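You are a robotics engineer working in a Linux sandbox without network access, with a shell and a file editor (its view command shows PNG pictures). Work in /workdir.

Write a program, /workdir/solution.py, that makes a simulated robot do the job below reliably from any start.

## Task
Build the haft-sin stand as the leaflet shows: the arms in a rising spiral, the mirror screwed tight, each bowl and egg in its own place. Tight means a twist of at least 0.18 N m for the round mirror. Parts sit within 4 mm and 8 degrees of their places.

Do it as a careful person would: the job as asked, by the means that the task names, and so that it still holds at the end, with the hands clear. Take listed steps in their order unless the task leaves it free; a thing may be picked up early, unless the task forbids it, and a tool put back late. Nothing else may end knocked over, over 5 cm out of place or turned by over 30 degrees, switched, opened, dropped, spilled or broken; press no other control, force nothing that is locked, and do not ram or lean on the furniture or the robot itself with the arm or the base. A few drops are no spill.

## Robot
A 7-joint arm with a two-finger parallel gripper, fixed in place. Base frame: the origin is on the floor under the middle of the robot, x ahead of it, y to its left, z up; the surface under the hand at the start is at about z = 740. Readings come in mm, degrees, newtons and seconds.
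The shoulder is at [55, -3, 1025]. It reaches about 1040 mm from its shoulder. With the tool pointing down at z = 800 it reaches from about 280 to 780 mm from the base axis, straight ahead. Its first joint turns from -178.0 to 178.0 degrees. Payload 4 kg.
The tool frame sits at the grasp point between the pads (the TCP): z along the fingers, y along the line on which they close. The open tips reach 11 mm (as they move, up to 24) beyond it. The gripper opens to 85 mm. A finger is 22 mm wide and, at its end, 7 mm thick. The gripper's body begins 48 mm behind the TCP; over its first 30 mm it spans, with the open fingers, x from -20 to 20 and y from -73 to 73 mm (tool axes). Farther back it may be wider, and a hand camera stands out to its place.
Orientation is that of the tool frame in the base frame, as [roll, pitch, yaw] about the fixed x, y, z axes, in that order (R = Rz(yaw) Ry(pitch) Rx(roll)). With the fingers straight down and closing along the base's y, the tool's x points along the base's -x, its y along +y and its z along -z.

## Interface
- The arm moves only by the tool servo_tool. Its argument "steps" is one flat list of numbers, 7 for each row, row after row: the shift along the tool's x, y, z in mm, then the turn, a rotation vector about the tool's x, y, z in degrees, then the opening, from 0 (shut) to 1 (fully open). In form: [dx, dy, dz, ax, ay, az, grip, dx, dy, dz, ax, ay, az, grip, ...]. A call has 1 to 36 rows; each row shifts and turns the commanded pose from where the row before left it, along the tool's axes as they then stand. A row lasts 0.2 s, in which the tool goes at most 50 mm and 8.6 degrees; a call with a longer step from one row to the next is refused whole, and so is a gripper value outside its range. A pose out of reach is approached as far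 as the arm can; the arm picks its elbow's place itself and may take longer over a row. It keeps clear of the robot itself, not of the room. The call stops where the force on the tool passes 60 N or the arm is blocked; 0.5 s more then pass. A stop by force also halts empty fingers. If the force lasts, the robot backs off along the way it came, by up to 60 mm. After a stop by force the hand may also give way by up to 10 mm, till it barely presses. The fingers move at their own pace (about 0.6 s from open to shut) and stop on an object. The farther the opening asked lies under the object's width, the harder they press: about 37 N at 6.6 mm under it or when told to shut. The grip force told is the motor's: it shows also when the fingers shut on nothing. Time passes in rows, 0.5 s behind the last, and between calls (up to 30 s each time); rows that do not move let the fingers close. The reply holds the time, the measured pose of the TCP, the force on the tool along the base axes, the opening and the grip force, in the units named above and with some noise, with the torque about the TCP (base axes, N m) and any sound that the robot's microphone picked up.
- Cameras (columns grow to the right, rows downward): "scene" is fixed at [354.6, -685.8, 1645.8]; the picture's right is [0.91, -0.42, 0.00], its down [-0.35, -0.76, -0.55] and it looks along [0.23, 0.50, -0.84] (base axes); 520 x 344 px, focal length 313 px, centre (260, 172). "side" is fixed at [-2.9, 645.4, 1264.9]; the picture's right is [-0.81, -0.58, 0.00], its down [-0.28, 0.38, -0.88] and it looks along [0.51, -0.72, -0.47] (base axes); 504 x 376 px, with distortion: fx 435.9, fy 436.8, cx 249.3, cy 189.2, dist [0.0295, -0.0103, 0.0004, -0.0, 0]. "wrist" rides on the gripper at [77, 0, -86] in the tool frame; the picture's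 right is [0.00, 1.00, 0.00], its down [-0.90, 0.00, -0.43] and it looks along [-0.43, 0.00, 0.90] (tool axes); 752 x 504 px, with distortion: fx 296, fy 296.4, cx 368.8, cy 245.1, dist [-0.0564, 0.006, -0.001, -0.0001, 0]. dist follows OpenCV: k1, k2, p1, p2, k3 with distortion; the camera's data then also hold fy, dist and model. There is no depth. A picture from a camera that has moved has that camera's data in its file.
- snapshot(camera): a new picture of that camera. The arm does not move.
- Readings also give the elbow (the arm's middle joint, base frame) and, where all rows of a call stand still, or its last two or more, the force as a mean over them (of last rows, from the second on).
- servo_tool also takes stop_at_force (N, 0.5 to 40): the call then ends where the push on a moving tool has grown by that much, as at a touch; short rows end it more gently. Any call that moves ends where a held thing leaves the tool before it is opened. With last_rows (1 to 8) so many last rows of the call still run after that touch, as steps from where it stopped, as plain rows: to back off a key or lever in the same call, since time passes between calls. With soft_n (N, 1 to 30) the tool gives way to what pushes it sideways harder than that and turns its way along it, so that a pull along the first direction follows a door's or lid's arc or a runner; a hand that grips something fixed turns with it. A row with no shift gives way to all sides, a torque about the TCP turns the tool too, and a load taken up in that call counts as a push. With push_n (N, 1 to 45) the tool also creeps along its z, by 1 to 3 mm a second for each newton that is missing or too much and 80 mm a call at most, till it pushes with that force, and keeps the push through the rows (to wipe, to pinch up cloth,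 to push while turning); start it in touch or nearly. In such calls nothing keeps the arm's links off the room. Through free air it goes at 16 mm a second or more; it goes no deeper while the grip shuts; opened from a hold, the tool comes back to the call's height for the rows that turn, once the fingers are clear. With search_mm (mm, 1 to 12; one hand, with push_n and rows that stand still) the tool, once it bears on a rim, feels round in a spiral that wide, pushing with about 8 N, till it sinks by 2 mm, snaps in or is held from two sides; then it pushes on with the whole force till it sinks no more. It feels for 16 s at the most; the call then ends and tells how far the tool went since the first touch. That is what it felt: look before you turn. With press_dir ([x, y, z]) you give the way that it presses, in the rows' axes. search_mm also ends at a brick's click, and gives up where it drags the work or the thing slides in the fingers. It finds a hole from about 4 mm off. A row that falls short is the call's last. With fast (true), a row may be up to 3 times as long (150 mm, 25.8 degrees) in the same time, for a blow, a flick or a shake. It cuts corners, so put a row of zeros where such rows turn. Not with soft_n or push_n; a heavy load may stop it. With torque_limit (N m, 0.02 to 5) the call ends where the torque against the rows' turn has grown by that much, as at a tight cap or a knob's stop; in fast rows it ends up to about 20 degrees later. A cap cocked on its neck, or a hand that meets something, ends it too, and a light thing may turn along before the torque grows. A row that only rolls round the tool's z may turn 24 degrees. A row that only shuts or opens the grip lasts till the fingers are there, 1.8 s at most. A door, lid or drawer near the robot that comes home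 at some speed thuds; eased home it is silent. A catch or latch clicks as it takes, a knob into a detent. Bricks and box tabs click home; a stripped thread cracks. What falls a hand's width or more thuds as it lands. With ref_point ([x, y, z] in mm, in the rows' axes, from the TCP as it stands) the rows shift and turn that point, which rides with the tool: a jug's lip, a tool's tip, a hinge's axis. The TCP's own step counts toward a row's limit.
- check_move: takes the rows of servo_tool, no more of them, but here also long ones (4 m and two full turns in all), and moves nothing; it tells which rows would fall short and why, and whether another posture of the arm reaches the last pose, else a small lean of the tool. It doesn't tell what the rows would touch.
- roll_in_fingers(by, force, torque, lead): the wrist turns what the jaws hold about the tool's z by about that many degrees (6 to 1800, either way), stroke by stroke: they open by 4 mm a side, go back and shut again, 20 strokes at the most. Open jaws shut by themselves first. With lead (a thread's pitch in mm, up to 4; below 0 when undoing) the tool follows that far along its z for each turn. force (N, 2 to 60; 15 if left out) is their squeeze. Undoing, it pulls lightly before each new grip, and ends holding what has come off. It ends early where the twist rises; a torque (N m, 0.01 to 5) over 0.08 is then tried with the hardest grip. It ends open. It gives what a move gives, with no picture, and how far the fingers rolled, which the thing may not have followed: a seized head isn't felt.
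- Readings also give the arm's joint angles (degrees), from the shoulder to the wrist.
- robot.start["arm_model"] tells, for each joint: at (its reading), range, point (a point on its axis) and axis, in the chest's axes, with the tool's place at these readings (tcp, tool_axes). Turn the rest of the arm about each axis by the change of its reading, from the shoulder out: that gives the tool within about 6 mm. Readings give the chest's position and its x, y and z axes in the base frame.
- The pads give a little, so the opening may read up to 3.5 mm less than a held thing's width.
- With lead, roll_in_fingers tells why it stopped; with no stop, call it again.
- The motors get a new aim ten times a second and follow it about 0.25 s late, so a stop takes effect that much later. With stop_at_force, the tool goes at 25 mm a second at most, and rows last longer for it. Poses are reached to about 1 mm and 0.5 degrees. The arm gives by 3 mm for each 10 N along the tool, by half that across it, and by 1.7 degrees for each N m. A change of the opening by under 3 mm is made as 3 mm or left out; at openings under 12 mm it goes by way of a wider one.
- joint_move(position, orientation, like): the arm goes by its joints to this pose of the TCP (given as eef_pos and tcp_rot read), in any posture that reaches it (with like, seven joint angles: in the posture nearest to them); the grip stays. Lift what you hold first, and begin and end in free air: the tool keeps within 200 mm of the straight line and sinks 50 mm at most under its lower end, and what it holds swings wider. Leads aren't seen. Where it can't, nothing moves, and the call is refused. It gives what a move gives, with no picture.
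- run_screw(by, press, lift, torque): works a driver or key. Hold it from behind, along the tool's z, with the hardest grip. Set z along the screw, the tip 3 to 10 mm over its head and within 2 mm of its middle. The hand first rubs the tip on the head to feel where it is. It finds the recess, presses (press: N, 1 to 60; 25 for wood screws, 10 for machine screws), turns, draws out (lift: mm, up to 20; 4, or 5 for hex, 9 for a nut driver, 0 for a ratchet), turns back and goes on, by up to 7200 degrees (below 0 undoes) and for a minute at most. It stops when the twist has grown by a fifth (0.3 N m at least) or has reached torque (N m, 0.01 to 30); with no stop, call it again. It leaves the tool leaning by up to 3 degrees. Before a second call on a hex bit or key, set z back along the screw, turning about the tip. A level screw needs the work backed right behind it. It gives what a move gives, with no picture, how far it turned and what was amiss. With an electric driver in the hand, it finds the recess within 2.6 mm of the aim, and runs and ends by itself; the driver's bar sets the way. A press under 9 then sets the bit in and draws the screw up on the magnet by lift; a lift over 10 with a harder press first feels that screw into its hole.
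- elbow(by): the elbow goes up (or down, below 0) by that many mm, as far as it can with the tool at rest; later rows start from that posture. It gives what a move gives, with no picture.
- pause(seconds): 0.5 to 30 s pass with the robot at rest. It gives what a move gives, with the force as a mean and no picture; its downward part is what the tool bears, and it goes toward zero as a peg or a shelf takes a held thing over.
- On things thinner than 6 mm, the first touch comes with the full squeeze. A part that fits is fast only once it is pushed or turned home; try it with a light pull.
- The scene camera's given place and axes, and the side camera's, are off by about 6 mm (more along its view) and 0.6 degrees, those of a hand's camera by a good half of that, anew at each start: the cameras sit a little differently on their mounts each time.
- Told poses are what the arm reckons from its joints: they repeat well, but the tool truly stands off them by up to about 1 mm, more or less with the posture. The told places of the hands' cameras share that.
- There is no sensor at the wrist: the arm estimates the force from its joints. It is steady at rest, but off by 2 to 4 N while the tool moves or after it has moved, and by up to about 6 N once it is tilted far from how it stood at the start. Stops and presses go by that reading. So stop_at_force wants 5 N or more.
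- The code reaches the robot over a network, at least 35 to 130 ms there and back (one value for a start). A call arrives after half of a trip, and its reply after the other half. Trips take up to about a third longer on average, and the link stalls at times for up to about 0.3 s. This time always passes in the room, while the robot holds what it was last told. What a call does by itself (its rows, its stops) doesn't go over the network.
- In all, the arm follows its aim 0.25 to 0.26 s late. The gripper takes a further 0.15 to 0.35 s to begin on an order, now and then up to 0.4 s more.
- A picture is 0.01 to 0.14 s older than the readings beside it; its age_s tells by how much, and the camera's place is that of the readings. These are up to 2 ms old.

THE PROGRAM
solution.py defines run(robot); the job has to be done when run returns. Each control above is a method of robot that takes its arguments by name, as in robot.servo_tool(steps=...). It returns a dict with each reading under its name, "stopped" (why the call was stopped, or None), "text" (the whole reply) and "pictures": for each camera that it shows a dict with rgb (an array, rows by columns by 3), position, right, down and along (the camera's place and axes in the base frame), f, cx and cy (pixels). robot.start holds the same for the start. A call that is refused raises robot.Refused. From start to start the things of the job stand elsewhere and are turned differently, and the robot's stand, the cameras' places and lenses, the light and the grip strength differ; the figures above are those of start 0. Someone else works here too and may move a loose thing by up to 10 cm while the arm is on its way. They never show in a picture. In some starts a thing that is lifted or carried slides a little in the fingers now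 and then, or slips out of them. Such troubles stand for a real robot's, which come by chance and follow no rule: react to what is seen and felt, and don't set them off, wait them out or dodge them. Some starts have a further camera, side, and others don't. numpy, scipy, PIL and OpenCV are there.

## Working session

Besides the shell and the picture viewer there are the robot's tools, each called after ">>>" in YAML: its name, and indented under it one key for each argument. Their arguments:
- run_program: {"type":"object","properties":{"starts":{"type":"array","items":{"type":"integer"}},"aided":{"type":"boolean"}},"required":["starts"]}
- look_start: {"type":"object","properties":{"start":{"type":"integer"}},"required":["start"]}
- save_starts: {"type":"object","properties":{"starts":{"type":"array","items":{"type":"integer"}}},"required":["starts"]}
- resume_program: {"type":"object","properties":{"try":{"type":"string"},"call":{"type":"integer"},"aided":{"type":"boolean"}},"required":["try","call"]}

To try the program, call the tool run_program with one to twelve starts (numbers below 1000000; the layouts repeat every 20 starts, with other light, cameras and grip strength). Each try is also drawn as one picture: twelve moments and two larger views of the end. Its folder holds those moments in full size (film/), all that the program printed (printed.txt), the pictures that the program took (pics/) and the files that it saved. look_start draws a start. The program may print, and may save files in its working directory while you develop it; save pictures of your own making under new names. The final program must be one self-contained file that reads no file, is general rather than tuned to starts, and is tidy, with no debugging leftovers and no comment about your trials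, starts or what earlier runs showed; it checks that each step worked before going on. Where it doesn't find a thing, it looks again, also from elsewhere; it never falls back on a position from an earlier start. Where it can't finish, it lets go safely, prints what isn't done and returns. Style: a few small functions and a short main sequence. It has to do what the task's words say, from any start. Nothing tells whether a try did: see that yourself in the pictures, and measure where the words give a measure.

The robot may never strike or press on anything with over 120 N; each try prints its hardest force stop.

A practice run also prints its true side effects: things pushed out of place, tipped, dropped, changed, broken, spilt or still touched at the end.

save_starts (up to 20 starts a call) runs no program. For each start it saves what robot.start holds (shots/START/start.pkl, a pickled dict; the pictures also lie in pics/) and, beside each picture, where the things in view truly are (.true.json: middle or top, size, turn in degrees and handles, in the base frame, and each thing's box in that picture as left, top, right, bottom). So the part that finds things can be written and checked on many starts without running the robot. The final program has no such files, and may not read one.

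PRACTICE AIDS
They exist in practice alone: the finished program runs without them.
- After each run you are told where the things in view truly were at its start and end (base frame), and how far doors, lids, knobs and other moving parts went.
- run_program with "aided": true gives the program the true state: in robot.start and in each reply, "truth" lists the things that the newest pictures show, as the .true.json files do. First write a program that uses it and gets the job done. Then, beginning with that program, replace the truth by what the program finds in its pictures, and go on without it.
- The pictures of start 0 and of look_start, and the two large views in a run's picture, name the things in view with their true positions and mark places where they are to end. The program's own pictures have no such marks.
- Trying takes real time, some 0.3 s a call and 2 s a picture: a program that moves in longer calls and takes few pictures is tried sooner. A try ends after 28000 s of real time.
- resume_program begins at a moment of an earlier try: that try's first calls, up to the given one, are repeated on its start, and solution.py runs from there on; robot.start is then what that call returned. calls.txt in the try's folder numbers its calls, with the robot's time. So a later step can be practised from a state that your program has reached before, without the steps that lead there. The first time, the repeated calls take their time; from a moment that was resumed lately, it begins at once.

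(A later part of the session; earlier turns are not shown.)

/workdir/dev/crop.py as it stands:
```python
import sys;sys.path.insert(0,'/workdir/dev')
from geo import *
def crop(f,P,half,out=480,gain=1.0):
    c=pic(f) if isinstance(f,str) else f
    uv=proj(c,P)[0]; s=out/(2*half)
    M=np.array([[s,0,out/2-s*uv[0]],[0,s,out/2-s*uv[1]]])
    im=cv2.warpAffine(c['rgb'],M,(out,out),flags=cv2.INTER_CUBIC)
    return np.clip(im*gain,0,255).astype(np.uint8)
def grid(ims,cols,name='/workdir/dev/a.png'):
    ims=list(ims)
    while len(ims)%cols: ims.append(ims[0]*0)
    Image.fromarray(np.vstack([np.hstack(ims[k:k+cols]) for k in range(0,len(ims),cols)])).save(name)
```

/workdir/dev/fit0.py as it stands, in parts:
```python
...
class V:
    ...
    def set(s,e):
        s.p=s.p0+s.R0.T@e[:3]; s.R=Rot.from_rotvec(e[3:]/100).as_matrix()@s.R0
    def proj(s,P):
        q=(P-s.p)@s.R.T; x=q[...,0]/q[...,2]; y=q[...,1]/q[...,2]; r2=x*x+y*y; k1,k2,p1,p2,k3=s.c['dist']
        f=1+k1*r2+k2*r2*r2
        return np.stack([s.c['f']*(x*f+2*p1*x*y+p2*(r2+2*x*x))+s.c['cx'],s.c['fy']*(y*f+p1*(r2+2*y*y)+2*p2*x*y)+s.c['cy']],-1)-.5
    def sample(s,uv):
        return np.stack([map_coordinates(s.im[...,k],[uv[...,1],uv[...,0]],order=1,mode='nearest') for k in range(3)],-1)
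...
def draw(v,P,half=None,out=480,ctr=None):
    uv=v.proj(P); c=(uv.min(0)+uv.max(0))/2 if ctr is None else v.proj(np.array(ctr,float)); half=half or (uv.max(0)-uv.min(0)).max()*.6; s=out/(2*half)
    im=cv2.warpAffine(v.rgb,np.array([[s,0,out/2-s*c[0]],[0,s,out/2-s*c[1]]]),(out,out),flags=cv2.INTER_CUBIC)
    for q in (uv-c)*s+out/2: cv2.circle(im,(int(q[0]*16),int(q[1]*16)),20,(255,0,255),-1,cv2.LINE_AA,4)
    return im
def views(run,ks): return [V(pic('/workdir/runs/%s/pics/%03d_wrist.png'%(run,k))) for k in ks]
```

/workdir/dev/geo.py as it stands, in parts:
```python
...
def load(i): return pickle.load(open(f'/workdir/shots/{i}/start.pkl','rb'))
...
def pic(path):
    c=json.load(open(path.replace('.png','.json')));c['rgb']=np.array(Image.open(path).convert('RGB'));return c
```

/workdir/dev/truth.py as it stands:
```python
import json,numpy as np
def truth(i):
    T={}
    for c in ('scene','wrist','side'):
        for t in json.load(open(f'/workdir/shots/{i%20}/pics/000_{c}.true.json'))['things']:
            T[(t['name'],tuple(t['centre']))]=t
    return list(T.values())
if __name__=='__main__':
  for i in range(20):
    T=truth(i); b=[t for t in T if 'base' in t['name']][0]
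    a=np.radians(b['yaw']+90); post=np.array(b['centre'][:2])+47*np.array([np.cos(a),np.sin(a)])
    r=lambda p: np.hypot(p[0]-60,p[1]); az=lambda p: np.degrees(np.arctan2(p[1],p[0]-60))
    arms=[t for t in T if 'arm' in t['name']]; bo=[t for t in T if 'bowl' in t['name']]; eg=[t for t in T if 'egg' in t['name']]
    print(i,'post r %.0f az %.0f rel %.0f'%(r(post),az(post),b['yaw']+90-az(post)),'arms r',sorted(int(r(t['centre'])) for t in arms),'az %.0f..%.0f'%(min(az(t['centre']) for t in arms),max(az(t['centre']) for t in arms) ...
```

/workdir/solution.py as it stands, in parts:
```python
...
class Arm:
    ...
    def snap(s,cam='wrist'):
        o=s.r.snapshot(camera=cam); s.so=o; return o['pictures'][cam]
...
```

View /workdir/dev/b.png

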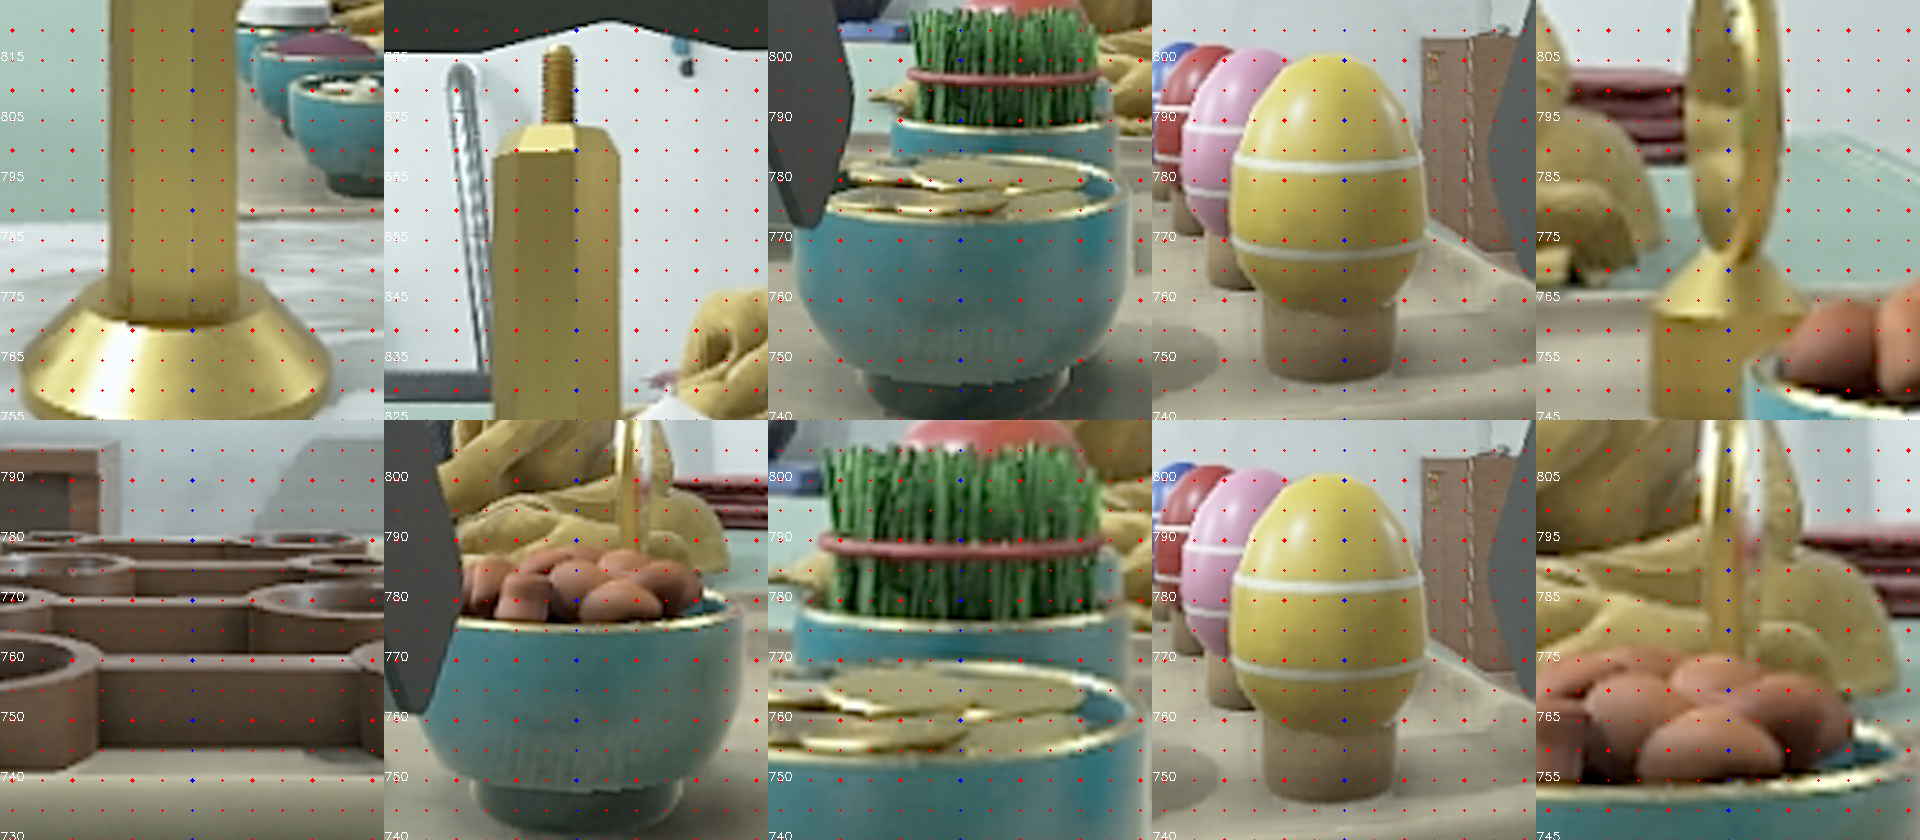

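View /workdir/dev/a.png

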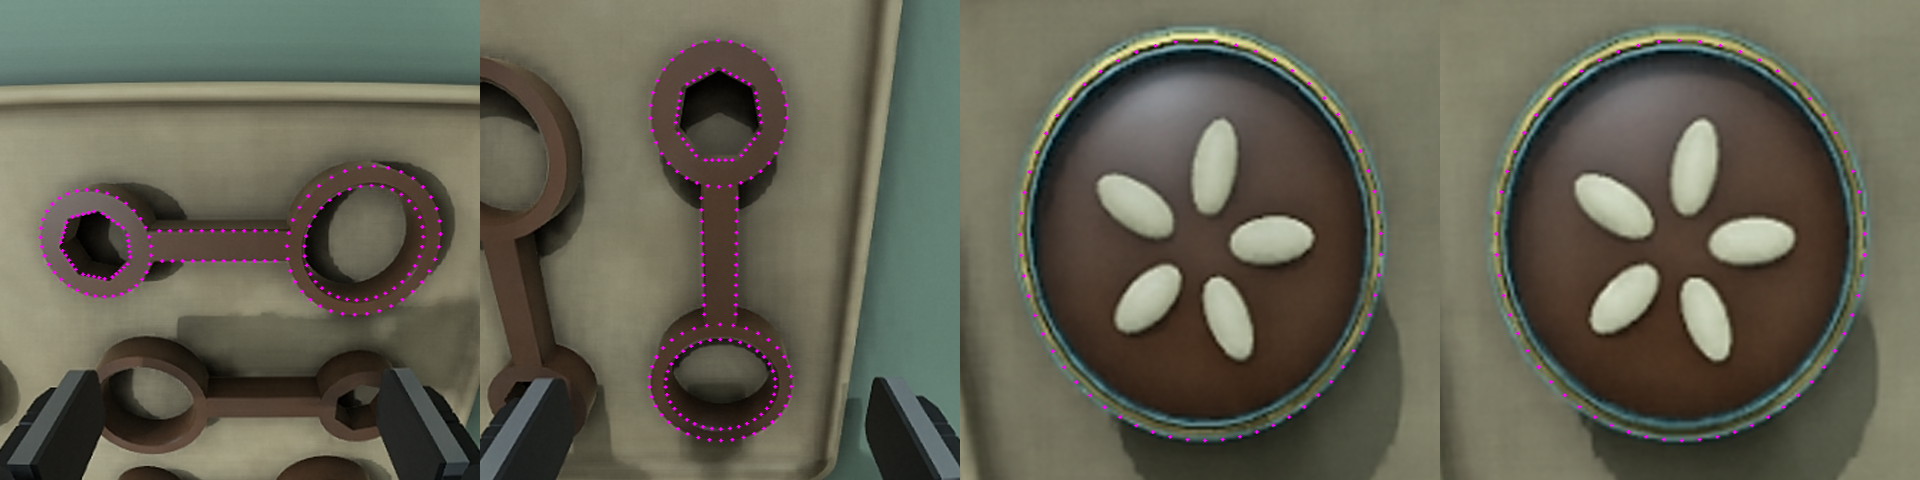

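```bash
cd /workdir/dev; cat > motion.py <<'E'
import numpy as np
import cv2
from scipy.optimize import least_squares
from scipy.spatial.transform import Rotation

def unit(deg):
    return np.array([np.cos(np.radians(deg)), np.sin(np.radians(deg)), 0.0])

def wrap(deg):
    return (deg + 180) % 360 - 180

def heading(v):
    return np.degrees(np.arctan2(v[1], v[0]))

def frame(position, rotation=np.eye(3)):
    pose = np.eye(4)
    pose[:3, :3], pose[:3, 3] = rotation, position
    return pose

def turn(axis, deg):
    return Rotation.from_euler(axis, deg, degrees=True).as_matrix()

def upright(x, y, z, yaw=0.0):
    return frame([x, y, z], turn("z", yaw))

def pointing(yaw, lean=0.0):
    return turn("z", yaw) @ np.diag([1.0, -1, -1]) @ turn("y", lean)

def moved(pose, shift):
    return frame(pose[:3, 3] + shift, pose[:3, :3])

def lifted(pose, height):
    return moved(pose, [0, 0, height])

def apply(pose, points):
    return points @ pose[:3, :3].T + pose[:3, 3]

def tip_reach(width):
    return np.sqrt(57 ** 2 - (width / 2 - 5.2) ** 2) - 32.3

def box(low, high, step):
    axes = [np.linspace(a, b, int(np.ceil((b - a) / step)) + 1) for a, b in zip(low, high)]
    points = np.stack(np.meshgrid(*axes), -1).reshape(-1, 3)
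    return points[((points == low) | (points == high)).any(1)]

def hand_points(width):
    g, t = width / 2, tip_reach(width)
    finger = [box([-11, g, t - 36], [11, g + 7, t], 6), box([-11, g + 7, t - 38], [11, g + 14, t - 6], 8),
              box([-19.5, g, t - 56], [19.5, g + 15, t - 38], 10)]
    for s in np.linspace(0, 1, 7):
        y, z = (1 - s) * (g + 31) + s * 71, (1 - s) * (t - 41) - s * 92
        finger.append(box([-14, y - 16, z], [14, y, z], 8))
    finger = np.vstack(finger)
    body = [box([-20, -40, -95], [20, 40, -48], 12), box([-55, -16, -128], [-32, 16, -82], 12),
            box([64, -15, -122], [100, 15, -82], 12), box([38, 0, -125], [64, 0, -105], 10),
            box([40, -47, -170], [82, 47, -128], 20)]
    wrist = [38 * unit(a) + [0, 0, z] for a in range(0, 360, 20) for z in (-92, -110, -140, -180, -230)]
    return np.vstack([finger, finger * [1, -1, 1], *body, wrist])

def clearance(points, posts):
    """Least distance from points to upright cylinders (x, y, radius, top); negative inside."""
    side = np.hypot(points[:, 0, None] - posts[:, 0], points[:, 1, None] - posts[:, 1]) - posts[:, 2]
    over = points[:, 2, None] - posts[:, 3]
    return (np.hypot(np.maximum(side, 0), np.maximum(over, 0)) + np.minimum(np.maximum(side, over), 0)).min()

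class Hand:
    def __init__(self, robot):
        self.robot = robot
        start = robot.start
        model = start["arm_model"]
        joints = np.array(model["point"]) + start["chest position"]
        tcp = np.array(model["tcp"]) + start["chest position"]
        self.shoulder = np.array([*joints[0, :2], joints[1, 2]])
        self.upper, self.fore, self.wrist = np.linalg.norm(joints[[3, 5]] - joints[[1, 3]], axis=1).tolist() + [np.linalg.norm(tcp - joints[5])]
        self.read(start)
        self.aim, self.opening = self.pose, 85.0

    def read(self, reply):
        self.reply = reply
        self.pose = frame(reply["eef_pos"], turn("xyz", reply["tcp_rot"]))
        self.width, self.force = reply["grip_width"], np.array(reply["ft_force"])
        return reply

    def posture(self, pose, spare=6.0):
        """Joint angles with the elbow straight up, or None where the pose is out of range."""
        v = pose[:3, 3] - self.wrist * pose[:3, 2] - self.shoulder
        far, a, b = np.linalg.norm(v), self.upper, self.fore
        if far > a + b - spare or far < 280:
            return None
        elbow = np.arccos((far ** 2 - a ** 2 - b ** 2) / (2 * a * b))
        lift = np.arctan2(np.hypot(*v[:2]), v[2]) - np.arctan2(b * np.sin(elbow), a + b * np.cos(elbow))
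        forearm = turn("ZY", [heading(v), np.degrees(lift + elbow)])
        roll, bend, spin = Rotation.from_matrix(forearm.T @ pose[:3, :3]).as_euler("ZYZ", degrees=True)
        angles = [heading(v), np.degrees(lift), 0.0, np.degrees(elbow), -roll, bend, wrap(180 - spin)]
        return angles if bend < 113 and abs(angles[6]) < 168 else None
E
cat > t1.py <<'E'
from motion import *
from geo import load
class R: start=load(0)
h=Hand(R); print(h.shoulder,h.upper,h.fore,h.wrist)
print(np.round(h.posture(frame([612,-10,950],pointing(90,-40))),1),'[18.8 45.3 -0.  69.9 37.9 82.  59.9]')
print(np.round(h.posture(frame([520,-100,950],pointing(-90,-40))),1),'[-33.1  40.9   0.   78.8 -32.7  85.7 -46.8]')
print(len(hand_points(60)))
E
python3 t1.py
cat > t2.py <<'E'
from motion import *
from geo import load
from truth import truth
class R: start=load(0)
h=Hand(R)
inv=np.linalg.inv
def grasp(at,low,yaw,lean,width):
    Rm=pointing(yaw,lean); t=tip_reach(width)
    tip=np.array(at)+[0,0,low+11*abs(np.sin(np.radians(lean)))]
    return frame(tip-t*Rm[:,2],Rm)
def arm_posts(T):
    c=[(0,17),(82,23.5)]+[(x,5) for x in range(20,60,7)]
    return [[*apply(T,np.array([x,0,0.]))[:2],r,T[2,3]+14] for x,r in c]
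for i in range(20):
    T=truth(i); b=[t for t in T if 'base' in t['name']][0]
    post=np.array([*b['centre'][:2],0])+50*unit(b['yaw']+90); front=b['yaw']-90
    arms=[upright(*(np.array([*t['centre'][:2],746])-44.25*unit(t['yaw'])),t['yaw']) for t in T if 'arm' in t['name']]
    slots=[upright(*post[:2],774+14*k,front+k*360/7) for k in range(7)]
    P=np.array([[*post[:2],11,873],[*post[:2],2.5,887]])
    hp=hand_points(26)
    G=[(s,l,grasp([43-l*.1*s,0,0],1.5,180 if s>0 else 0,l*s,10)) for s in (1,-1) for l in range(-40,41,5)]  # l>0: body leans away from hub
    okp=np.array([[h.posture(a@g) is not None and h.posture(lifted(a@g,30)) is not None for s,l,g in G] for a in arms])
    oks=np.array([[h.posture(a@g) is not None and h.posture(lifted(a@g,897-a[2,3])) is not None and clearance(apply(a@g,hp),P)>5 for s,l,g in G] for a in slots])
    cost=np.array([[min([abs(l) for (s,l,g),o in zip(G,p&q) if o]+[999]) for q in oks] for p in okp])
    from scipy.optimize import linear_sum_assignment as lsa
    r,c=lsa(cost.T**2)
    out=[]
    for order in (range(7),):
      for k in order:
        posts=sum([arm_posts(s) for s in slots],[])+[[*post[:2],24,946]]
        tops=[57,33,41,60,61,40,36]
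        for j in order:
            if j==k: break
            q=apply(slots[j],np.array([82,0,6.])); posts+=[[*q[:2],28,q[2]+32],[*q[:2],22,q[2]+tops[j]]]
        posts=np.array(posts); q=apply(slots[k],np.array([82,0,6.])); hp=hand_points(65); best=[]
        for l in range(-30,31,5):
            for y in range(0,360,10):
                g=grasp(q,21-abs(l)*.12,y,l,56)
                if h.posture(g) is None or h.posture(lifted(g,30)) is None: continue
                cl=clearance(apply(g,hp),posts); best.append((min(cl,8)-abs(l)*.1,round(cl),l))
        out.append(tuple(int(v) for v in max(best)[1:]) if best else None)
    print(i,'arm leans',cost.T[r,c],'bowls',out)
E
python3 t2.py
```

```text
[  60.     0.  1024.8] 420.7511734980664 314.43862676204395 309.50008077543373
[18.9 45.3  0.  69.9 37.9 82.1 59.8] [18.8 45.3 -0.  69.9 37.9 82.  59.9]
[-33.   40.9   0.   78.8 -32.7  85.7 -46.9] [-33.1  40.9   0.   78.8 -32.7  85.7 -46.8]
1004
0 arm leans [0 0 0 0 0 0 0] bowls [(9, -5), (8, 5), (9, 0), (8, 0), (8, 0), (8, 0), (18, 0)]
1 arm leans [ 0  0  0  0  0  5 15] bowls [(9, -5), (9, 5), (8, 0), (7, 5), (8, -10), (8, 0), (18, 0)]
2 arm leans [ 0  0  0  0  0  5 15] bowls [(9, -5), (9, 5), (8, 0), (9, 0), (8, 0), (8, 0), (18, 0)]
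3 arm leans [0 0 0 0 0 0 0] bowls [(9, -5), (8, 5), (9, 0), (8, 0), (8, 0), (8, 0), (18, 0)]
4 arm leans [0 0 0 0 0 0 0] bowls [(8, 0), (9, 5), (9, -5), (8, 0), (9, 0), (8, 0), (18, 0)]
5 arm leans [  0   0 999  10  10  10   0] bowls [(8, 0), (8, 0), (7, 0), (6, 10), (1, 15), (10, 15), (18, 0)]
6 arm leans [ 0  0  0  0  0  0 10] bowls [(8, 0), (8, 0), (9, 5), (7, 0), (9, 0), (8, 0), (18, 0)]
7 arm leans [ 0  0  0  0  0  5 15] bowls [(8, 0), (8, 0), (8, 0), (7, 5), (8, 5), (9, 5), (18, 0)]
8 arm leans [ 5  0  0  5 15  0 35] bowls [(9, -5), (8, 0), (8, 0), (8, 30), (3, -15), (9, 10), (18, 0)]
9 arm leans [0 0 0 0 0 0 0] bowls [(8, 0), (8, 0), (9, 5), (8, 5), (9, 0), (8, 0), (18, 0)]
10 arm leans [0 0 0 0 0 0 0] bowls [(8, 0), (8, 0), (9, 5), (8, 5), (9, 0), (8, 0), (18, 0)]
11 arm leans [ 0  0  0  0  5 10 20] bowls [(8, 0), (8, 0), (9, -5), (7, 0), (9, 0), (8, 0), (18, 0)]
12 arm leans [0 0 0 0 0 0 0] bowls [(9, 0), (8, 0), (8, 0), (8, 0), (8, 0), (9, 5), (18, 0)]
13 arm leans [0 0 0 0 0 0 0] bowls [(9, 0), (8, 0), (8, 0), (8, 0), (8, 0), (9, 5), (18, 0)]
14 arm leans [0 0 0 0 0 0 5] bowls [(9, -5), (8, 0), (8, 0), (8, 0), (8, 5), (8, 0), (18, 0)]
15 arm leans [0 0 0 0 0 0 0] bowls [(9, -5), (9, 5), (8, 0), (9, 0), (8, 0), (8, 0), (18, 0)]
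16 arm leans [ 0  0  0  5  5  0 10] bowls [(9, 0), (8, 0), (8, 0), (4, 10), (5, -15), (9, 5), (18, 0)]
17 arm leans [0 0 0 0 0 0 0] bowls [(9, -5), (8, 5), (9, 0), (8, 0), (8, 0), (8, 0), (18, 0)]
18 arm leans [0 0 0 0 0 0 0] bowls [(9, -5), (8, 0), (8, 0), (8, 0), (8, 0), (8, 0), (18, 0)]
19 arm leans [0 0 0 0 0 0 0] bowls [(8, 0), (8, 0), (8, 0), (9, 5), (9, 5), (8, 0), (18, 0)]
```

```bash
cd /workdir/dev; cat >> motion.py <<'E'

    def fly(self, pose):
        reply = self.read(self.robot.joint_move(
            position=pose[:3, 3].tolist(), like=[float(a) for a in self.posture(pose, 0.5)],
            orientation=Rotation.from_matrix(pose[:3, :3]).as_euler("xyz", degrees=True).tolist()))
        self.aim = self.pose if reply["stopped"] else pose
        return reply

    def servo(self, rows, **options):
        steps = [float(v) for row in rows for v in (*row, self.opening / 85)]
        return self.read(self.robot.servo_tool(steps=steps, **options))

    def slide(self, position, step=30.0, **options):
        shift = self.aim[:3, :3].T @ (position - self.aim[:3, 3])
        count = int(np.clip(np.ceil(np.linalg.norm(shift) / step), 1, 36))
        reply = self.servo([[*shift / count, 0, 0, 0]] * count, **options)
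        self.aim = self.pose if reply["stopped"] else frame(position, self.aim[:3, :3])
        return not reply["stopped"]

    def jaws(self, width):
        self.opening = width
        self.servo([[0] * 6])
        return self.width

def grasp(at,low,yaw,lean,width):
    Rm=pointing(yaw,lean); t=tip_reach(width)
    tip=np.array(at)+[0,0,low+11*abs(np.sin(np.radians(lean)))]
    return frame(tip-t*Rm[:,2],Rm)
def log(h,tag):
    r=h.reply; print(tag,r['time_s'],r['eef_pos'],r['tcp_rot'],'F',r['ft_force'],'T',r['ft_torque'],'w',r['grip_width'],r['grasp_force'],r['stopped'],[l for l in r['text'].split('\n') if l.split(':')[0] not in r and 'joints allow' not in l])
E
cat motion.py > ../solution.py; cat >> ../solution.py <<'E'
def run(robot):
    h=Hand(robot); snap=lambda: robot.snapshot(camera='wrist')
    arms=[upright(*(np.array([*t['centre'][:2],746])-44.25*unit(t['yaw'])+[-.5,-.5,0]),t['yaw']) for t in robot.start['truth'] if 'arm' in t['name']]
    post=np.array([628.1,-98.4,0])
    for k,a in enumerate(arms):
        slot=upright(*post[:2],774+14*k,182.2+k*360/7)
        G=[grasp([43-l*.1*s,0,0],1.5,180 if s>0 else 0,l*s,10) for s,l in ((1,10 if k==0 else 0),(-1,10 if k<2 else 0))]
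        g=[g for g in G if h.posture(a@g) and h.posture(slot@g)][0]
        h.fly(lifted(a@g,190)); h.jaws(30); h.fly(lifted(a@g,50))
        h.slide((a@g)[:3,3],stop_at_force=10); log(h,'down')
        h.jaws(0); log(h,'grip')
        h.slide(lifted(a@g,190)[:3,3]); log(h,'up')
        top=lifted(slot@g,900-slot[2,3])
        h.fly(lifted(top,30)); h.fly(top); log(h,'over')
        if k in (0,3): snap()
        err=[0,0,0,1.5,-2,0,0][k]*unit(45)
        h.slide(top[:3,3]+err)
        ok=h.slide(lifted(slot@g,-3)[:3,3]+err,stop_at_force=10); log(h,'seat %.1f'%(h.pose[2,3]-(slot@g)[2,3]))
        h.jaws(26); log(h,'open')
        h.slide(np.r_[h.aim[:2,3],960]); log(h,'clear')
    h.jaws(85)
    h.fly(frame([560,-98,960],pointing(0))); snap()
    h.fly(frame([400,-400,960],pointing(0)))
    h.fly(frame([360,-448,880],pointing(0))); snap()
    h.fly(frame([405,-490,880],pointing(90))); snap()
    h.fly(frame([360,-448,880],pointing(0)));
E
```

```text
(no output)
```

>>> run_program:
  starts: [0]
  aided: true

```text
start 0: the program ran to its end; ended at 239 s after 95 calls; force stops 0; side effects: none; picture: runs/007_start0/film.png
truly, at the start (base frame, mm): marble base middle [578.0, -100.0, 814.0], turned -88.0 degrees; ring arm middle [412.0, 252.0, 753.0], turned 180.0 degrees; ring arm middle [410.0, 189.0, 753.0], turned 0.0 degrees; ring arm middle [412.0, 126.0, 753.0], turned 180.0 degrees; ring arm middle [410.0, 315.0, 753.0], turned 0.0 degrees; ring arm middle [577.0, 315.0, 753.0], turned 180.0 degrees; ring arm middle [574.0, 252.0, 753.0], turned 0.0 degrees; ring arm middle [576.0, 188.0, 753.0], turned 180.0 degrees; small bowl of garlic middle [582.0, -464.0, 776.0], turned -85.0 degrees; small bowl of wheat sprouts middle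 [487.0, -386.0, 774.0], turned -85.0 degrees; small bowl of samanu pudding middle [566.0, -292.0, 762.0], turned -85.0 degrees; small bowl of senjed berries middle [391.0, -308.0, 766.0], turned -85.0 degrees; small bowl of apple middle [495.0, -472.0, 776.0], turned -85.0 degrees; small bowl of sumac middle [574.0, -378.0, 766.0], turned -85.0 degrees; small bowl of coins middle [479.0, -300.0, 764.0], turned -85.0 degrees; red painted egg middle [330.0, -432.0, 773.0], turned -85.0 degrees
truly, at the end (base frame, mm): marble base middle [578.0, -100.0, 814.0], turned -88.0 degrees; ring arm middle [585.0, -101.0, 783.0], turned -177.0 degrees; ring arm middle [603.0, -134.0, 797.0], turned -126.0 degrees; ring arm middle [640.0, -140.0, 811.0], turned -74.0 degrees; ring arm middle [668.0, -116.0, 825.0], turned -23.0 degrees; ring arm middle [667.0, -78.0, 838.0], turned 28.0 degrees; ring arm middle [636.0, -55.0, 851.0], turned 79.0 degrees; ring arm middle [599.0, -65.0, 863.0], turned 131.0 degrees; small bowl of garlic middle [582.0, -464.0, 776.0], turned -85.0 degrees; small bowl of wheat sprouts middle [487.0, -386.0, 774.0], turned -85.0 degrees; small bowl of samanu pudding middle [566.0, -292.0, 762.0], turned -85.0 degrees; small bowl of senjed berries middle [391.0, -308.0, 766.0], turned -85.0 degrees; small bowl of apple middle [495.0, -472.0, 776.0], turned -85.0 degrees; small bowl of sumac middle [574.0, -378.0, 766.0], turned -85.0 degrees; small bowl of coins middle [479.0, -300.0, 764.0], turned -85.0 degrees; red painted egg middle [330.0, -432.0, 773.0], turned -85.0 degrees
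, 960.3] [179.9, 0.1, 156.7] F [1.9, -1.4, -0.4] T [0.17, 0.48, 0.16] w 26.0 0.1 None []
down 133.5 [577.7, 314.3, 771.3] [180.0, 0.1, -0.2] F [0.2, -0.3, -0.3] T [0.03, 0.14, 0.04] w 29.6 0.0 None []
grip 134.9 [577.6, 314.4, 772.7] [180.0, 0.1, -0.2] F [0.2, -0.4, -0.8] T [-0.05, 0.09, 0.17] w 10.0 37.1 None []
up 136.9 [577.2, 314.2, 961.3] [180.0, 0.1, -0.2] F [0.4, -0.5, 0.6] T [-0.1, 0.17, 0.01] w 10.0 37.2 None []
over 144.4 [665.8, -78.2, 925.7] [-180.0, 0.0, -151.9] F [2.4, -1.4, -1.5] T [0.01, 0.26, 0.29] w 10.0 36.7 None []
seat 1.7 148.7 [665.4, -78.6, 857.9] [180.0, -0.1, -152.0] F [1.0, 0.2, 7.3] T [0.04, 0.31, -0.03] w 10.0 36.1 None []
open 150.3 [665.2, -78.5, 857.9] [180.0, -0.1, -152.0] F [1.3, -1.8, -0.1] T [0.09, 0.14, 0.03] w 26.0 0.1 None []
clear 151.7 [664.8, -79.2, 960.1] [180.0, -0.1, -152.0] F [1.3, -0.4, -0.1] T [-0.05, 0.23, 0.13] w 26.0 0.1 None []
down 172.9 [571.9, 251.6, 772.0] [-180.0, 0.1, 179.8] F [2.1, -0.2, 0.2] T [-0.17, 0.4, 0.12] w 30.0 0.0 None []
grip 174.3 [572.0, 251.6, 772.1] [-180.0, 0.2, 179.8] F [2.2, -0.1, 0.3] T [-0.17, 0.41, 0.12] w 10.0 36.6 None []
up 176.3 [572.1, 251.3, 962.1] [-180.0, 0.1, 179.8] F [-0.5, -0.5, -0.3] T [-0.02, -0.16, 0.01] w 10.0 36.6 None []
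over 190.4 [636.3, -56.2, 926.0] [-179.9, 0.1, -100.8] F [1.2, -0.5, -1.0] T [-0.22, 0.34, 0.24] w 10.0 36.4 None []
seat 1.5 194.2 [636.0, -56.0, 871.7] [-179.8, -0.2, -100.9] F [-1.0, -1.1, 6.5] T [-0.06, 0.45, 0.07] w 10.0 36.9 None []
open 195.8 [635.9, -56.0, 871.7] [-179.8, -0.2, -100.9] F [0.9, -1.6, -0.1] T [0.09, 0.36, 0.15] w 26.0 0.0 None []
clear 197.1 [635.8, -55.6, 960.5] [180.0, -0.1, -100.9] F [0.6, -0.7, -1.3] T [-0.2, 0.1, 0.0] w 26.0 0.1 None []
down 207.2 [576.7, 187.6, 771.9] [179.9, 0.0, 0.1] F [0.6, -0.9, -0.1] T [0.08, -0.01, 0.11] w 30.0 0.0 None []
grip 208.3 [576.7, 187.6, 771.8] [179.9, 0.0, 0.1] F [0.5, -0.9, 0.0] T [0.1, -0.03, 0.09] w 10.0 37.0 None []
up 210.3 [576.6, 187.6, 961.7] [179.9, 0.0, 0.1] F [1.1, -0.9, -1.5] T [0.05, 0.24, 0.1] w 10.0 36.7 None []
over 213.3 [600.0, -65.7, 925.9] [179.9, 0.0, -49.4] F [0.3, -0.1, -0.1] T [-0.14, 0.17, 0.14] w 10.0 36.8 None []
seat 0.9 216.4 [599.8, -65.2, 885.1] [-180.0, -0.4, -49.4] F [-0.6, 0.5, 6.5] T [-0.05, 0.2, 0.1] w 10.0 37.0 None []
open 218.1 [599.7, -65.2, 885.2] [-180.0, -0.4, -49.4] F [1.6, -1.3, -0.3] T [0.06, 0.25, 0.12] w 26.0 0.0 None []
clear 219.2 [600.2, -65.8, 960.2] [179.8, 0.0, -49.4] F [1.5, -1.2, -0.8] T [0.09, 0.39, -0.16] w 26.0 0.0 None []
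```

```bash
cd /workdir; cut -c1-260 runs/007_start0/printed.txt | grep -v -e ^up -e ^clear; ls runs/007_start0/pics/*.png | xargs -n1 basename | tr '\n' ' '; tail -3 runs/007_start0/calls.txt
```

```text
down 11.0 [409.6, 251.4, 774.1] [179.8, -9.9, 0.1] F [0.6, -0.7, -1.3] T [-0.13, 0.28, 0.06] w 30.0 0.0 None []
grip 12.2 [409.6, 251.5, 774.1] [179.8, -9.9, 0.1] F [0.6, -0.6, -1.3] T [-0.14, 0.3, 0.06] w 10.0 36.7 None []
over 19.3 [581.4, -100.1, 927.1] [-180.0, -10.1, 2.3] F [0.0, -0.2, -1.3] T [-0.07, 0.15, 0.33] w 10.0 37.2 None []
seat 1.5 26.1 [581.7, -99.8, 803.2] [179.9, -10.6, 2.4] F [-3.2, 0.0, 6.8] T [0.02, -0.02, 0.25] w 10.0 37.1 None []
open 27.7 [581.6, -99.8, 803.2] [-180.0, -10.6, 2.3] F [0.6, -0.4, -0.8] T [-0.02, 0.09, 0.19] w 26.0 0.0 None []
down 42.8 [408.9, 188.3, 771.9] [179.9, 0.0, -179.9] F [2.1, -0.1, -0.7] T [-0.15, 0.3, 0.17] w 30.0 0.2 None []
grip 44.1 [408.9, 188.3, 772.0] [179.9, 0.0, -179.9] F [2.1, -0.1, -0.6] T [-0.16, 0.3, 0.17] w 10.0 37.1 None []
over 52.2 [602.8, -133.1, 926.0] [-180.0, -0.1, 53.4] F [1.5, -1.1, -0.6] T [-0.07, 0.38, 0.14] w 10.0 37.4 None []
seat 1.3 58.6 [602.4, -132.6, 815.5] [-180.0, -0.1, 53.5] F [0.8, -0.3, 2.1] T [-0.09, 0.2, -0.04] w 10.0 36.6 stopped in row 4: the force on the tool changed by as much as was asked; the commanded pose now lies on the row's line, as far along as the tool got 
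open 59.8 [602.4, -132.6, 815.4] [-180.0, -0.1, 53.5] F [0.9, -0.6, 1.1] T [-0.14, 0.21, -0.06] w 26.0 0.1 None []
down 72.4 [412.2, 125.4, 771.9] [-179.9, 0.2, 0.1] F [1.2, -2.3, -0.6] T [0.12, 0.24, 0.11] w 30.0 0.0 None []
grip 73.5 [412.0, 125.3, 771.7] [-179.9, 0.2, 0.1] F [1.2, -2.0, -0.5] T [0.03, 0.22, 0.13] w 10.0 36.7 None []
over 84.3 [639.6, -139.6, 925.8] [179.8, 0.0, 104.8] F [1.2, -1.1, -1.0] T [0.18, 0.08, 0.09] w 10.0 36.8 None []
seat 1.1 89.7 [639.3, -140.0, 829.3] [179.8, -0.3, 104.8] F [-0.2, 0.5, 5.5] T [0.07, 0.39, 0.19] w 10.0 36.7 None []
open 91.3 [639.2, -140.0, 829.2] [179.8, -0.4, 104.9] F [1.1, 0.7, -0.8] T [-0.08, 0.21, 0.25] w 26.0 0.0 None []
down 101.5 [408.4, 314.4, 771.9] [-179.9, -0.2, 179.9] F [0.3, 0.4, -0.2] T [-0.26, 0.05, 0.1] w 30.0 0.2 None []
grip 102.7 [408.4, 314.4, 772.0] [-179.9, -0.2, 180.0] F [0.3, 0.5, -0.1] T [-0.27, 0.03, 0.1] w 10.0 36.8 None []
over 109.0 [667.6, -116.2, 925.9] [179.9, 0.1, 156.5] F [0.7, -1.6, 0.6] T [0.02, 0.08, 0.18] w 10.0 36.8 None []
seat 1.3 113.9 [667.4, -114.3, 843.5] [-180.0, -0.4, 156.6] F [-4.7, 0.2, 7.0] T [-0.33, 0.33, 0.42] w 10.0 36.7 None []
open 116.0 [667.4, -114.3, 843.6] [-180.0, -0.4, 156.7] F [0.6, 0.3, -0.6] T [-0.41, 0.08, 0.33] w 26.0 0.1 None []
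down 133.5 [577.7, 314.3, 771.3] [180.0, 0.1, -0.2] F [0.2, -0.3, -0.3] T [0.03, 0.14, 0.04] w 29.6 0.0 None []
grip 134.9 [577.6, 314.4, 772.7] [180.0, 0.1, -0.2] F [0.2, -0.4, -0.8] T [-0.05, 0.09, 0.17] w 10.0 37.1 None []
over 144.4 [665.8, -78.2, 925.7] [-180.0, 0.0, -151.9] F [2.4, -1.4, -1.5] T [0.01, 0.26, 0.29] w 10.0 36.7 None []
seat 1.7 148.7 [665.4, -78.6, 857.9] [180.0, -0.1, -152.0] F [1.0, 0.2, 7.3] T [0.04, 0.31, -0.03] w 10.0 36.1 None []
open 150.3 [665.2, -78.5, 857.9] [180.0, -0.1, -152.0] F [1.3, -1.8, -0.1] T [0.09, 0.14, 0.03] w 26.0 0.1 None []
down 172.9 [571.9, 251.6, 772.0] [-180.0, 0.1, 179.8] F [2.1, -0.2, 0.2] T [-0.17, 0.4, 0.12] w 30.0 0.0 None []
grip 174.3 [572.0, 251.6, 772.1] [-180.0, 0.2, 179.8] F [2.2, -0.1, 0.3] T [-0.17, 0.41, 0.12] w 10.0 36.6 None []
over 190.4 [636.3, -56.2, 926.0] [-179.9, 0.1, -100.8] F [1.2, -0.5, -1.0] T [-0.22, 0.34, 0.24] w 10.0 36.4 None []
seat 1.5 194.2 [636.0, -56.0, 871.7] [-179.8, -0.2, -100.9] F [-1.0, -1.1, 6.5] T [-0.06, 0.45, 0.07] w 10.0 36.9 None []
open 195.8 [635.9, -56.0, 871.7] [-179.8, -0.2, -100.9] F [0.9, -1.6, -0.1] T [0.09, 0.36, 0.15] w 26.0 0.0 None []
down 207.2 [576.7, 187.6, 771.9] [179.9, 0.0, 0.1] F [0.6, -0.9, -0.1] T [0.08, -0.01, 0.11] w 30.0 0.0 None []
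grip 208.3 [576.7, 187.6, 771.8] [179.9, 0.0, 0.1] F [0.5, -0.9, 0.0] T [0.1, -0.03, 0.09] w 10.0 37.0 None []
over 213.3 [600.0, -65.7, 925.9] [179.9, 0.0, -49.4] F [0.3, -0.1, -0.1] T [-0.14, 0.17, 0.14] w 10.0 36.8 None []
seat 0.9 216.4 [599.8, -65.2, 885.1] [-180.0, -0.4, -49.4] F [-0.6, 0.5, 6.5] T [-0.05, 0.2, 0.1] w 10.0 37.0 None []
open 218.1 [599.7, -65.2, 885.2] [-180.0, -0.4, -49.4] F [1.6, -1.3, -0.3] T [0.06, 0.25, 0.12] w 26.0 0.0 None []
000_scene.png 000_side.png 000_wrist.png 012_wrist.png 061_wrist.png 114_wrist.png 117_wrist.png 119_wrist.png 93 233.4 s joint_move
94 233.5 s snapshot
95 238.7 s joint_move
```

```bash
cd /workdir; python3 -c "
import sys;sys.path.insert(0,'dev')
from crop import *
d='runs/007_start0/pics/%03d_wrist.png'
grid([pic(d%k)['rgb'] for k in (12,61,114,117)],2)
"; ls runs/007_start0/film
```

```text
00_0s.png
01_11s.png
02_37s.png
03_51s.png
04_72s.png
05_90s.png
06_108s.png
07_128s.png
08_167s.png
09_189s.png
10_224s.png
11_239s.png
```

View /workdir/dev/a.png

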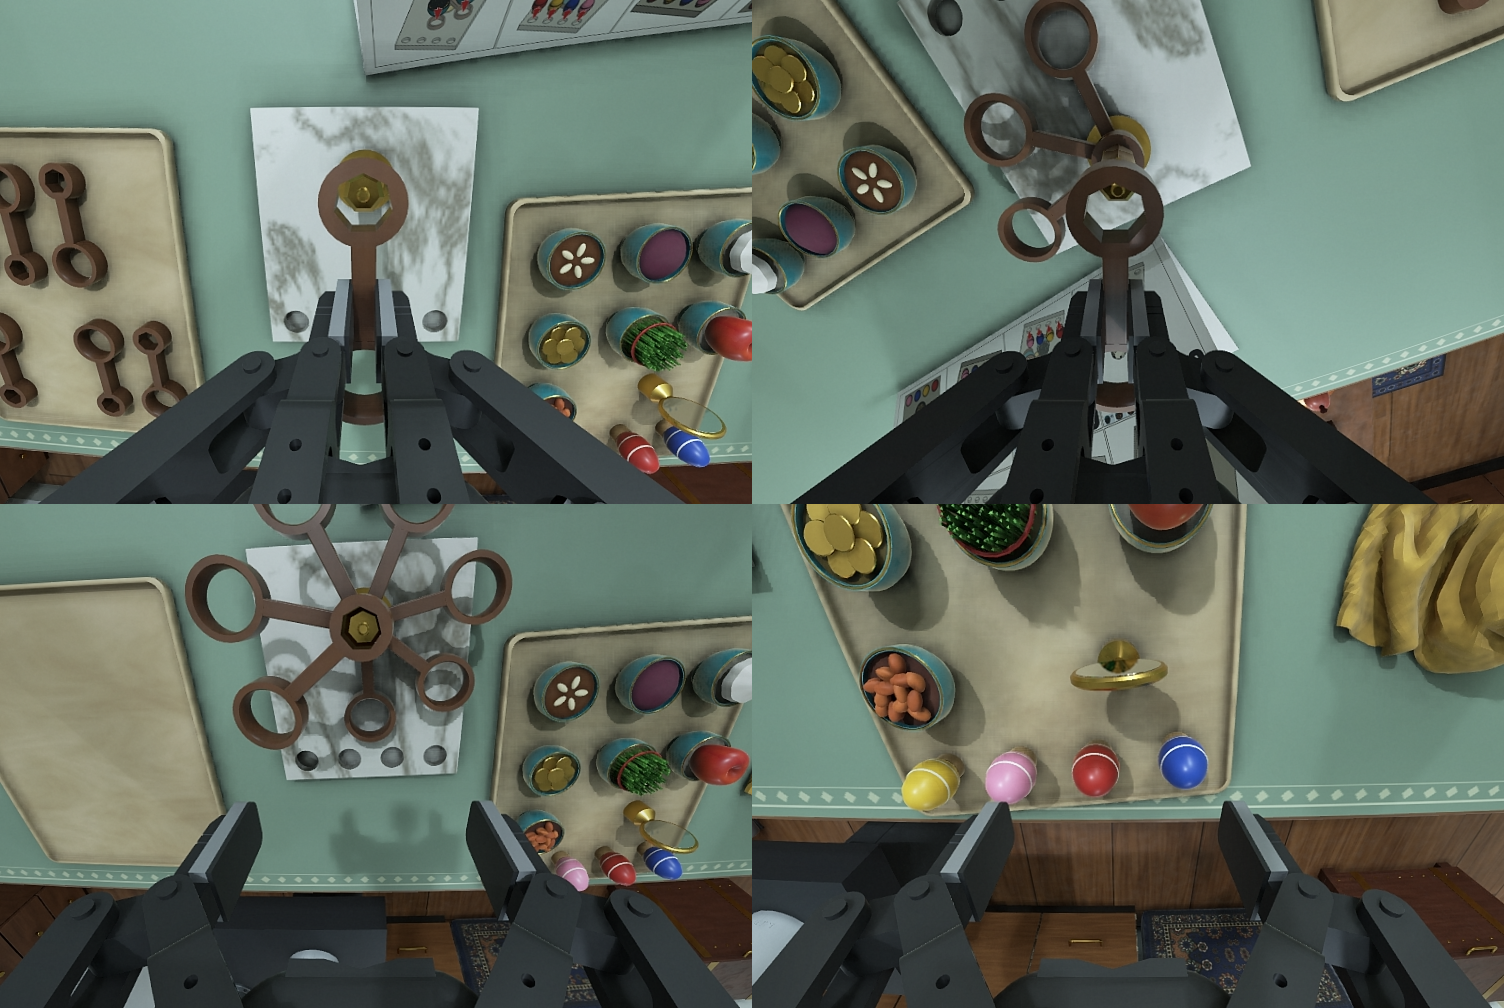

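```bash
cd /workdir/dev; cat > m3.py <<'E'
from fit0 import *
np.set_printoptions(precision=2,suppress=True)
cam=np.array([1.98,-.87,.9,.14,-.23,-.42])
A=np.arange(48)*2*np.pi/48
def lathe(pr): return np.vstack([np.c_[r*np.cos(A),r*np.sin(A),0*A+z] for r,z in pr])
def outline(v,pieces):
    H=[cv2.convexHull(v.proj(p).astype(np.float32),returnPoints=False)[:,0] for p in pieces]; out=[]
    for k,(p,h) in enumerate(zip(pieces,H)):
        uv=v.proj(p)
        for a,b in zip(h,np.roll(h,-1)):
            d=uv[b]-uv[a]; L=np.linalg.norm(d); n=max(1,int(L/2.5))
            if L<.3: continue
            for t in (np.arange(n)+.5)/n:
                q=uv[a]+t*d
                if all(j==k or cv2.pointPolygonTest(v.proj(pieces[j])[H[j]].astype(np.float32),(float(q[0]),float(q[1])),True)<-2 for j in range(len(pieces))): out.append((k,a,b,t,d[1]/L,-d[0]/L))
    return np.array(out)
def pts(pieces,o):
    off=np.r_[0,np.cumsum([len(p) for p in pieces])][o[:,0].astype(int)]; P=np.vstack(pieces)
    return P[off+o[:,1].astype(int)]*(1-o[:,3:4])+P[off+o[:,2].astype(int)]*o[:,3:4]
def fit2(vs,model,x0,reaches):
    x=np.array(x0,float)
    for reach in reaches:
        obs=[]
        for v in vs:
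            v.set(cam); pc=model(x); ol=outline(v,pc); uv=v.proj(pts(pc,ol)); n=ol[:,4:]
            o=np.arange(-reach-1,reach+1.01,.25); pr=cv2.cvtColor((v.sample(uv[:,None]+o[None,:,None]*n[:,None])/255).astype(np.float32),cv2.COLOR_RGB2Lab)*[.5,1,1]
            g=np.linalg.norm(pr[:,4:]-pr[:,:-4],axis=2); o=o[2:-2]; k=g.argmax(1)
            w=np.clip(g-.7*g.max(1)[:,None],0,None)*(np.abs(o-o[k][:,None])<1.1); d=(w*o).sum(1)/(w.sum(1)+1e-9)
            ok=(g.max(1)>3)&(np.abs(d)<reach); obs.append((ol[ok],(uv+d[:,None]*n)[ok]))
        f=lambda x: np.concatenate([((v.proj(pts(model(x),ol))-t)*ol[:,4:]).sum(1) for v,(ol,t) in zip(vs,obs)]+[(x-x0)*.05])
        r=least_squares(f,x,loss='cauchy',f_scale=max(.3,reach/6)); x=r.x
    print('med',np.median(np.abs(r.fun)).round(2),x); return x
def show(v,pc): return draw(v,pts(pc,outline(v,pc))[::2],out=380)
def mirror(x):
    X,Y,yaw,zc,R,t,rs,zs=x
    d=lathe([(R-1.5,-t),(R,-t/3),(R,t/3),(R-1.5,t)])[:,[0,2,1]]+[0,0,zc]; s=lathe([(rs,746),(rs,zs),(5,zs+10)])
    Q=Rot.from_euler('z',yaw,degrees=True).as_matrix()
    return [p@Q.T+[X,Y,0] for p in (d,s)]
vm=views('005_start0',[73,76,78,65])+views('007_start0',[117,119,114])+views('006_start0',[45])
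x=fit2(vm,mirror,[406,-449,95,795,24,3,13,762],[6,4,3,2,1.5,1.5]); ims=[show(v,mirror(x)) for v in vm[:5]]
Z=np.array([758,762,766,770,775,780,785,790,795,798.5,800])
def egg(x): return [lathe(list(zip(x[2:13],Z)))+[x[0],x[1],0],lathe([(x[13],746),(x[14],758)])+[x[0],x[1],0]]
ve=views('006_start0',[45,47])+views('007_start0',[117])+views('005_start0',[65,68])
x=fit2(ve,egg,[318,-298,9,12.5,14.7,16,16.3,15.8,14.3,12,8.8,5,1.5,10.5,11.2],[6,4,3,2,1.5,1.5]); ims+=[show(v,egg(x)) for v in ve[:3]]
Zb=np.array([753,756,760,765,770,775,778])
def bowl(x): return [lathe(list(zip(x[2:9],Zb)))+[x[0],x[1],0],lathe([(x[9],746),(x[10],753)])+[x[0],x[1],0]]
vb=views('006_start0',[45,47])+views('005_start0',[86,65,68,71])
x=fit2(vb,bowl,[478.5,-300.5,18,22,25,27,28,28,28,16,17.3],[4,3,2,1.5,1.5]); ims+=[show(v,bowl(x)) for v in vb[:2]]
grid(ims,5)
E
python3 m3.py
```

```text
med 0.23 [ 404.45 -449.95   95.47  797.81   26.93    2.94   13.85  764.22]
med 0.29 [ 318.68 -306.75    7.71   14.95   14.7    16.     17.81   15.8    15.54
   14.06    8.8     5.      6.35   10.82   12.2 ]
med 0.26 [ 478.64 -300.22   20.46   23.24   25.     27.97   28.01   27.79   26.39
   16.07   17.54]
```

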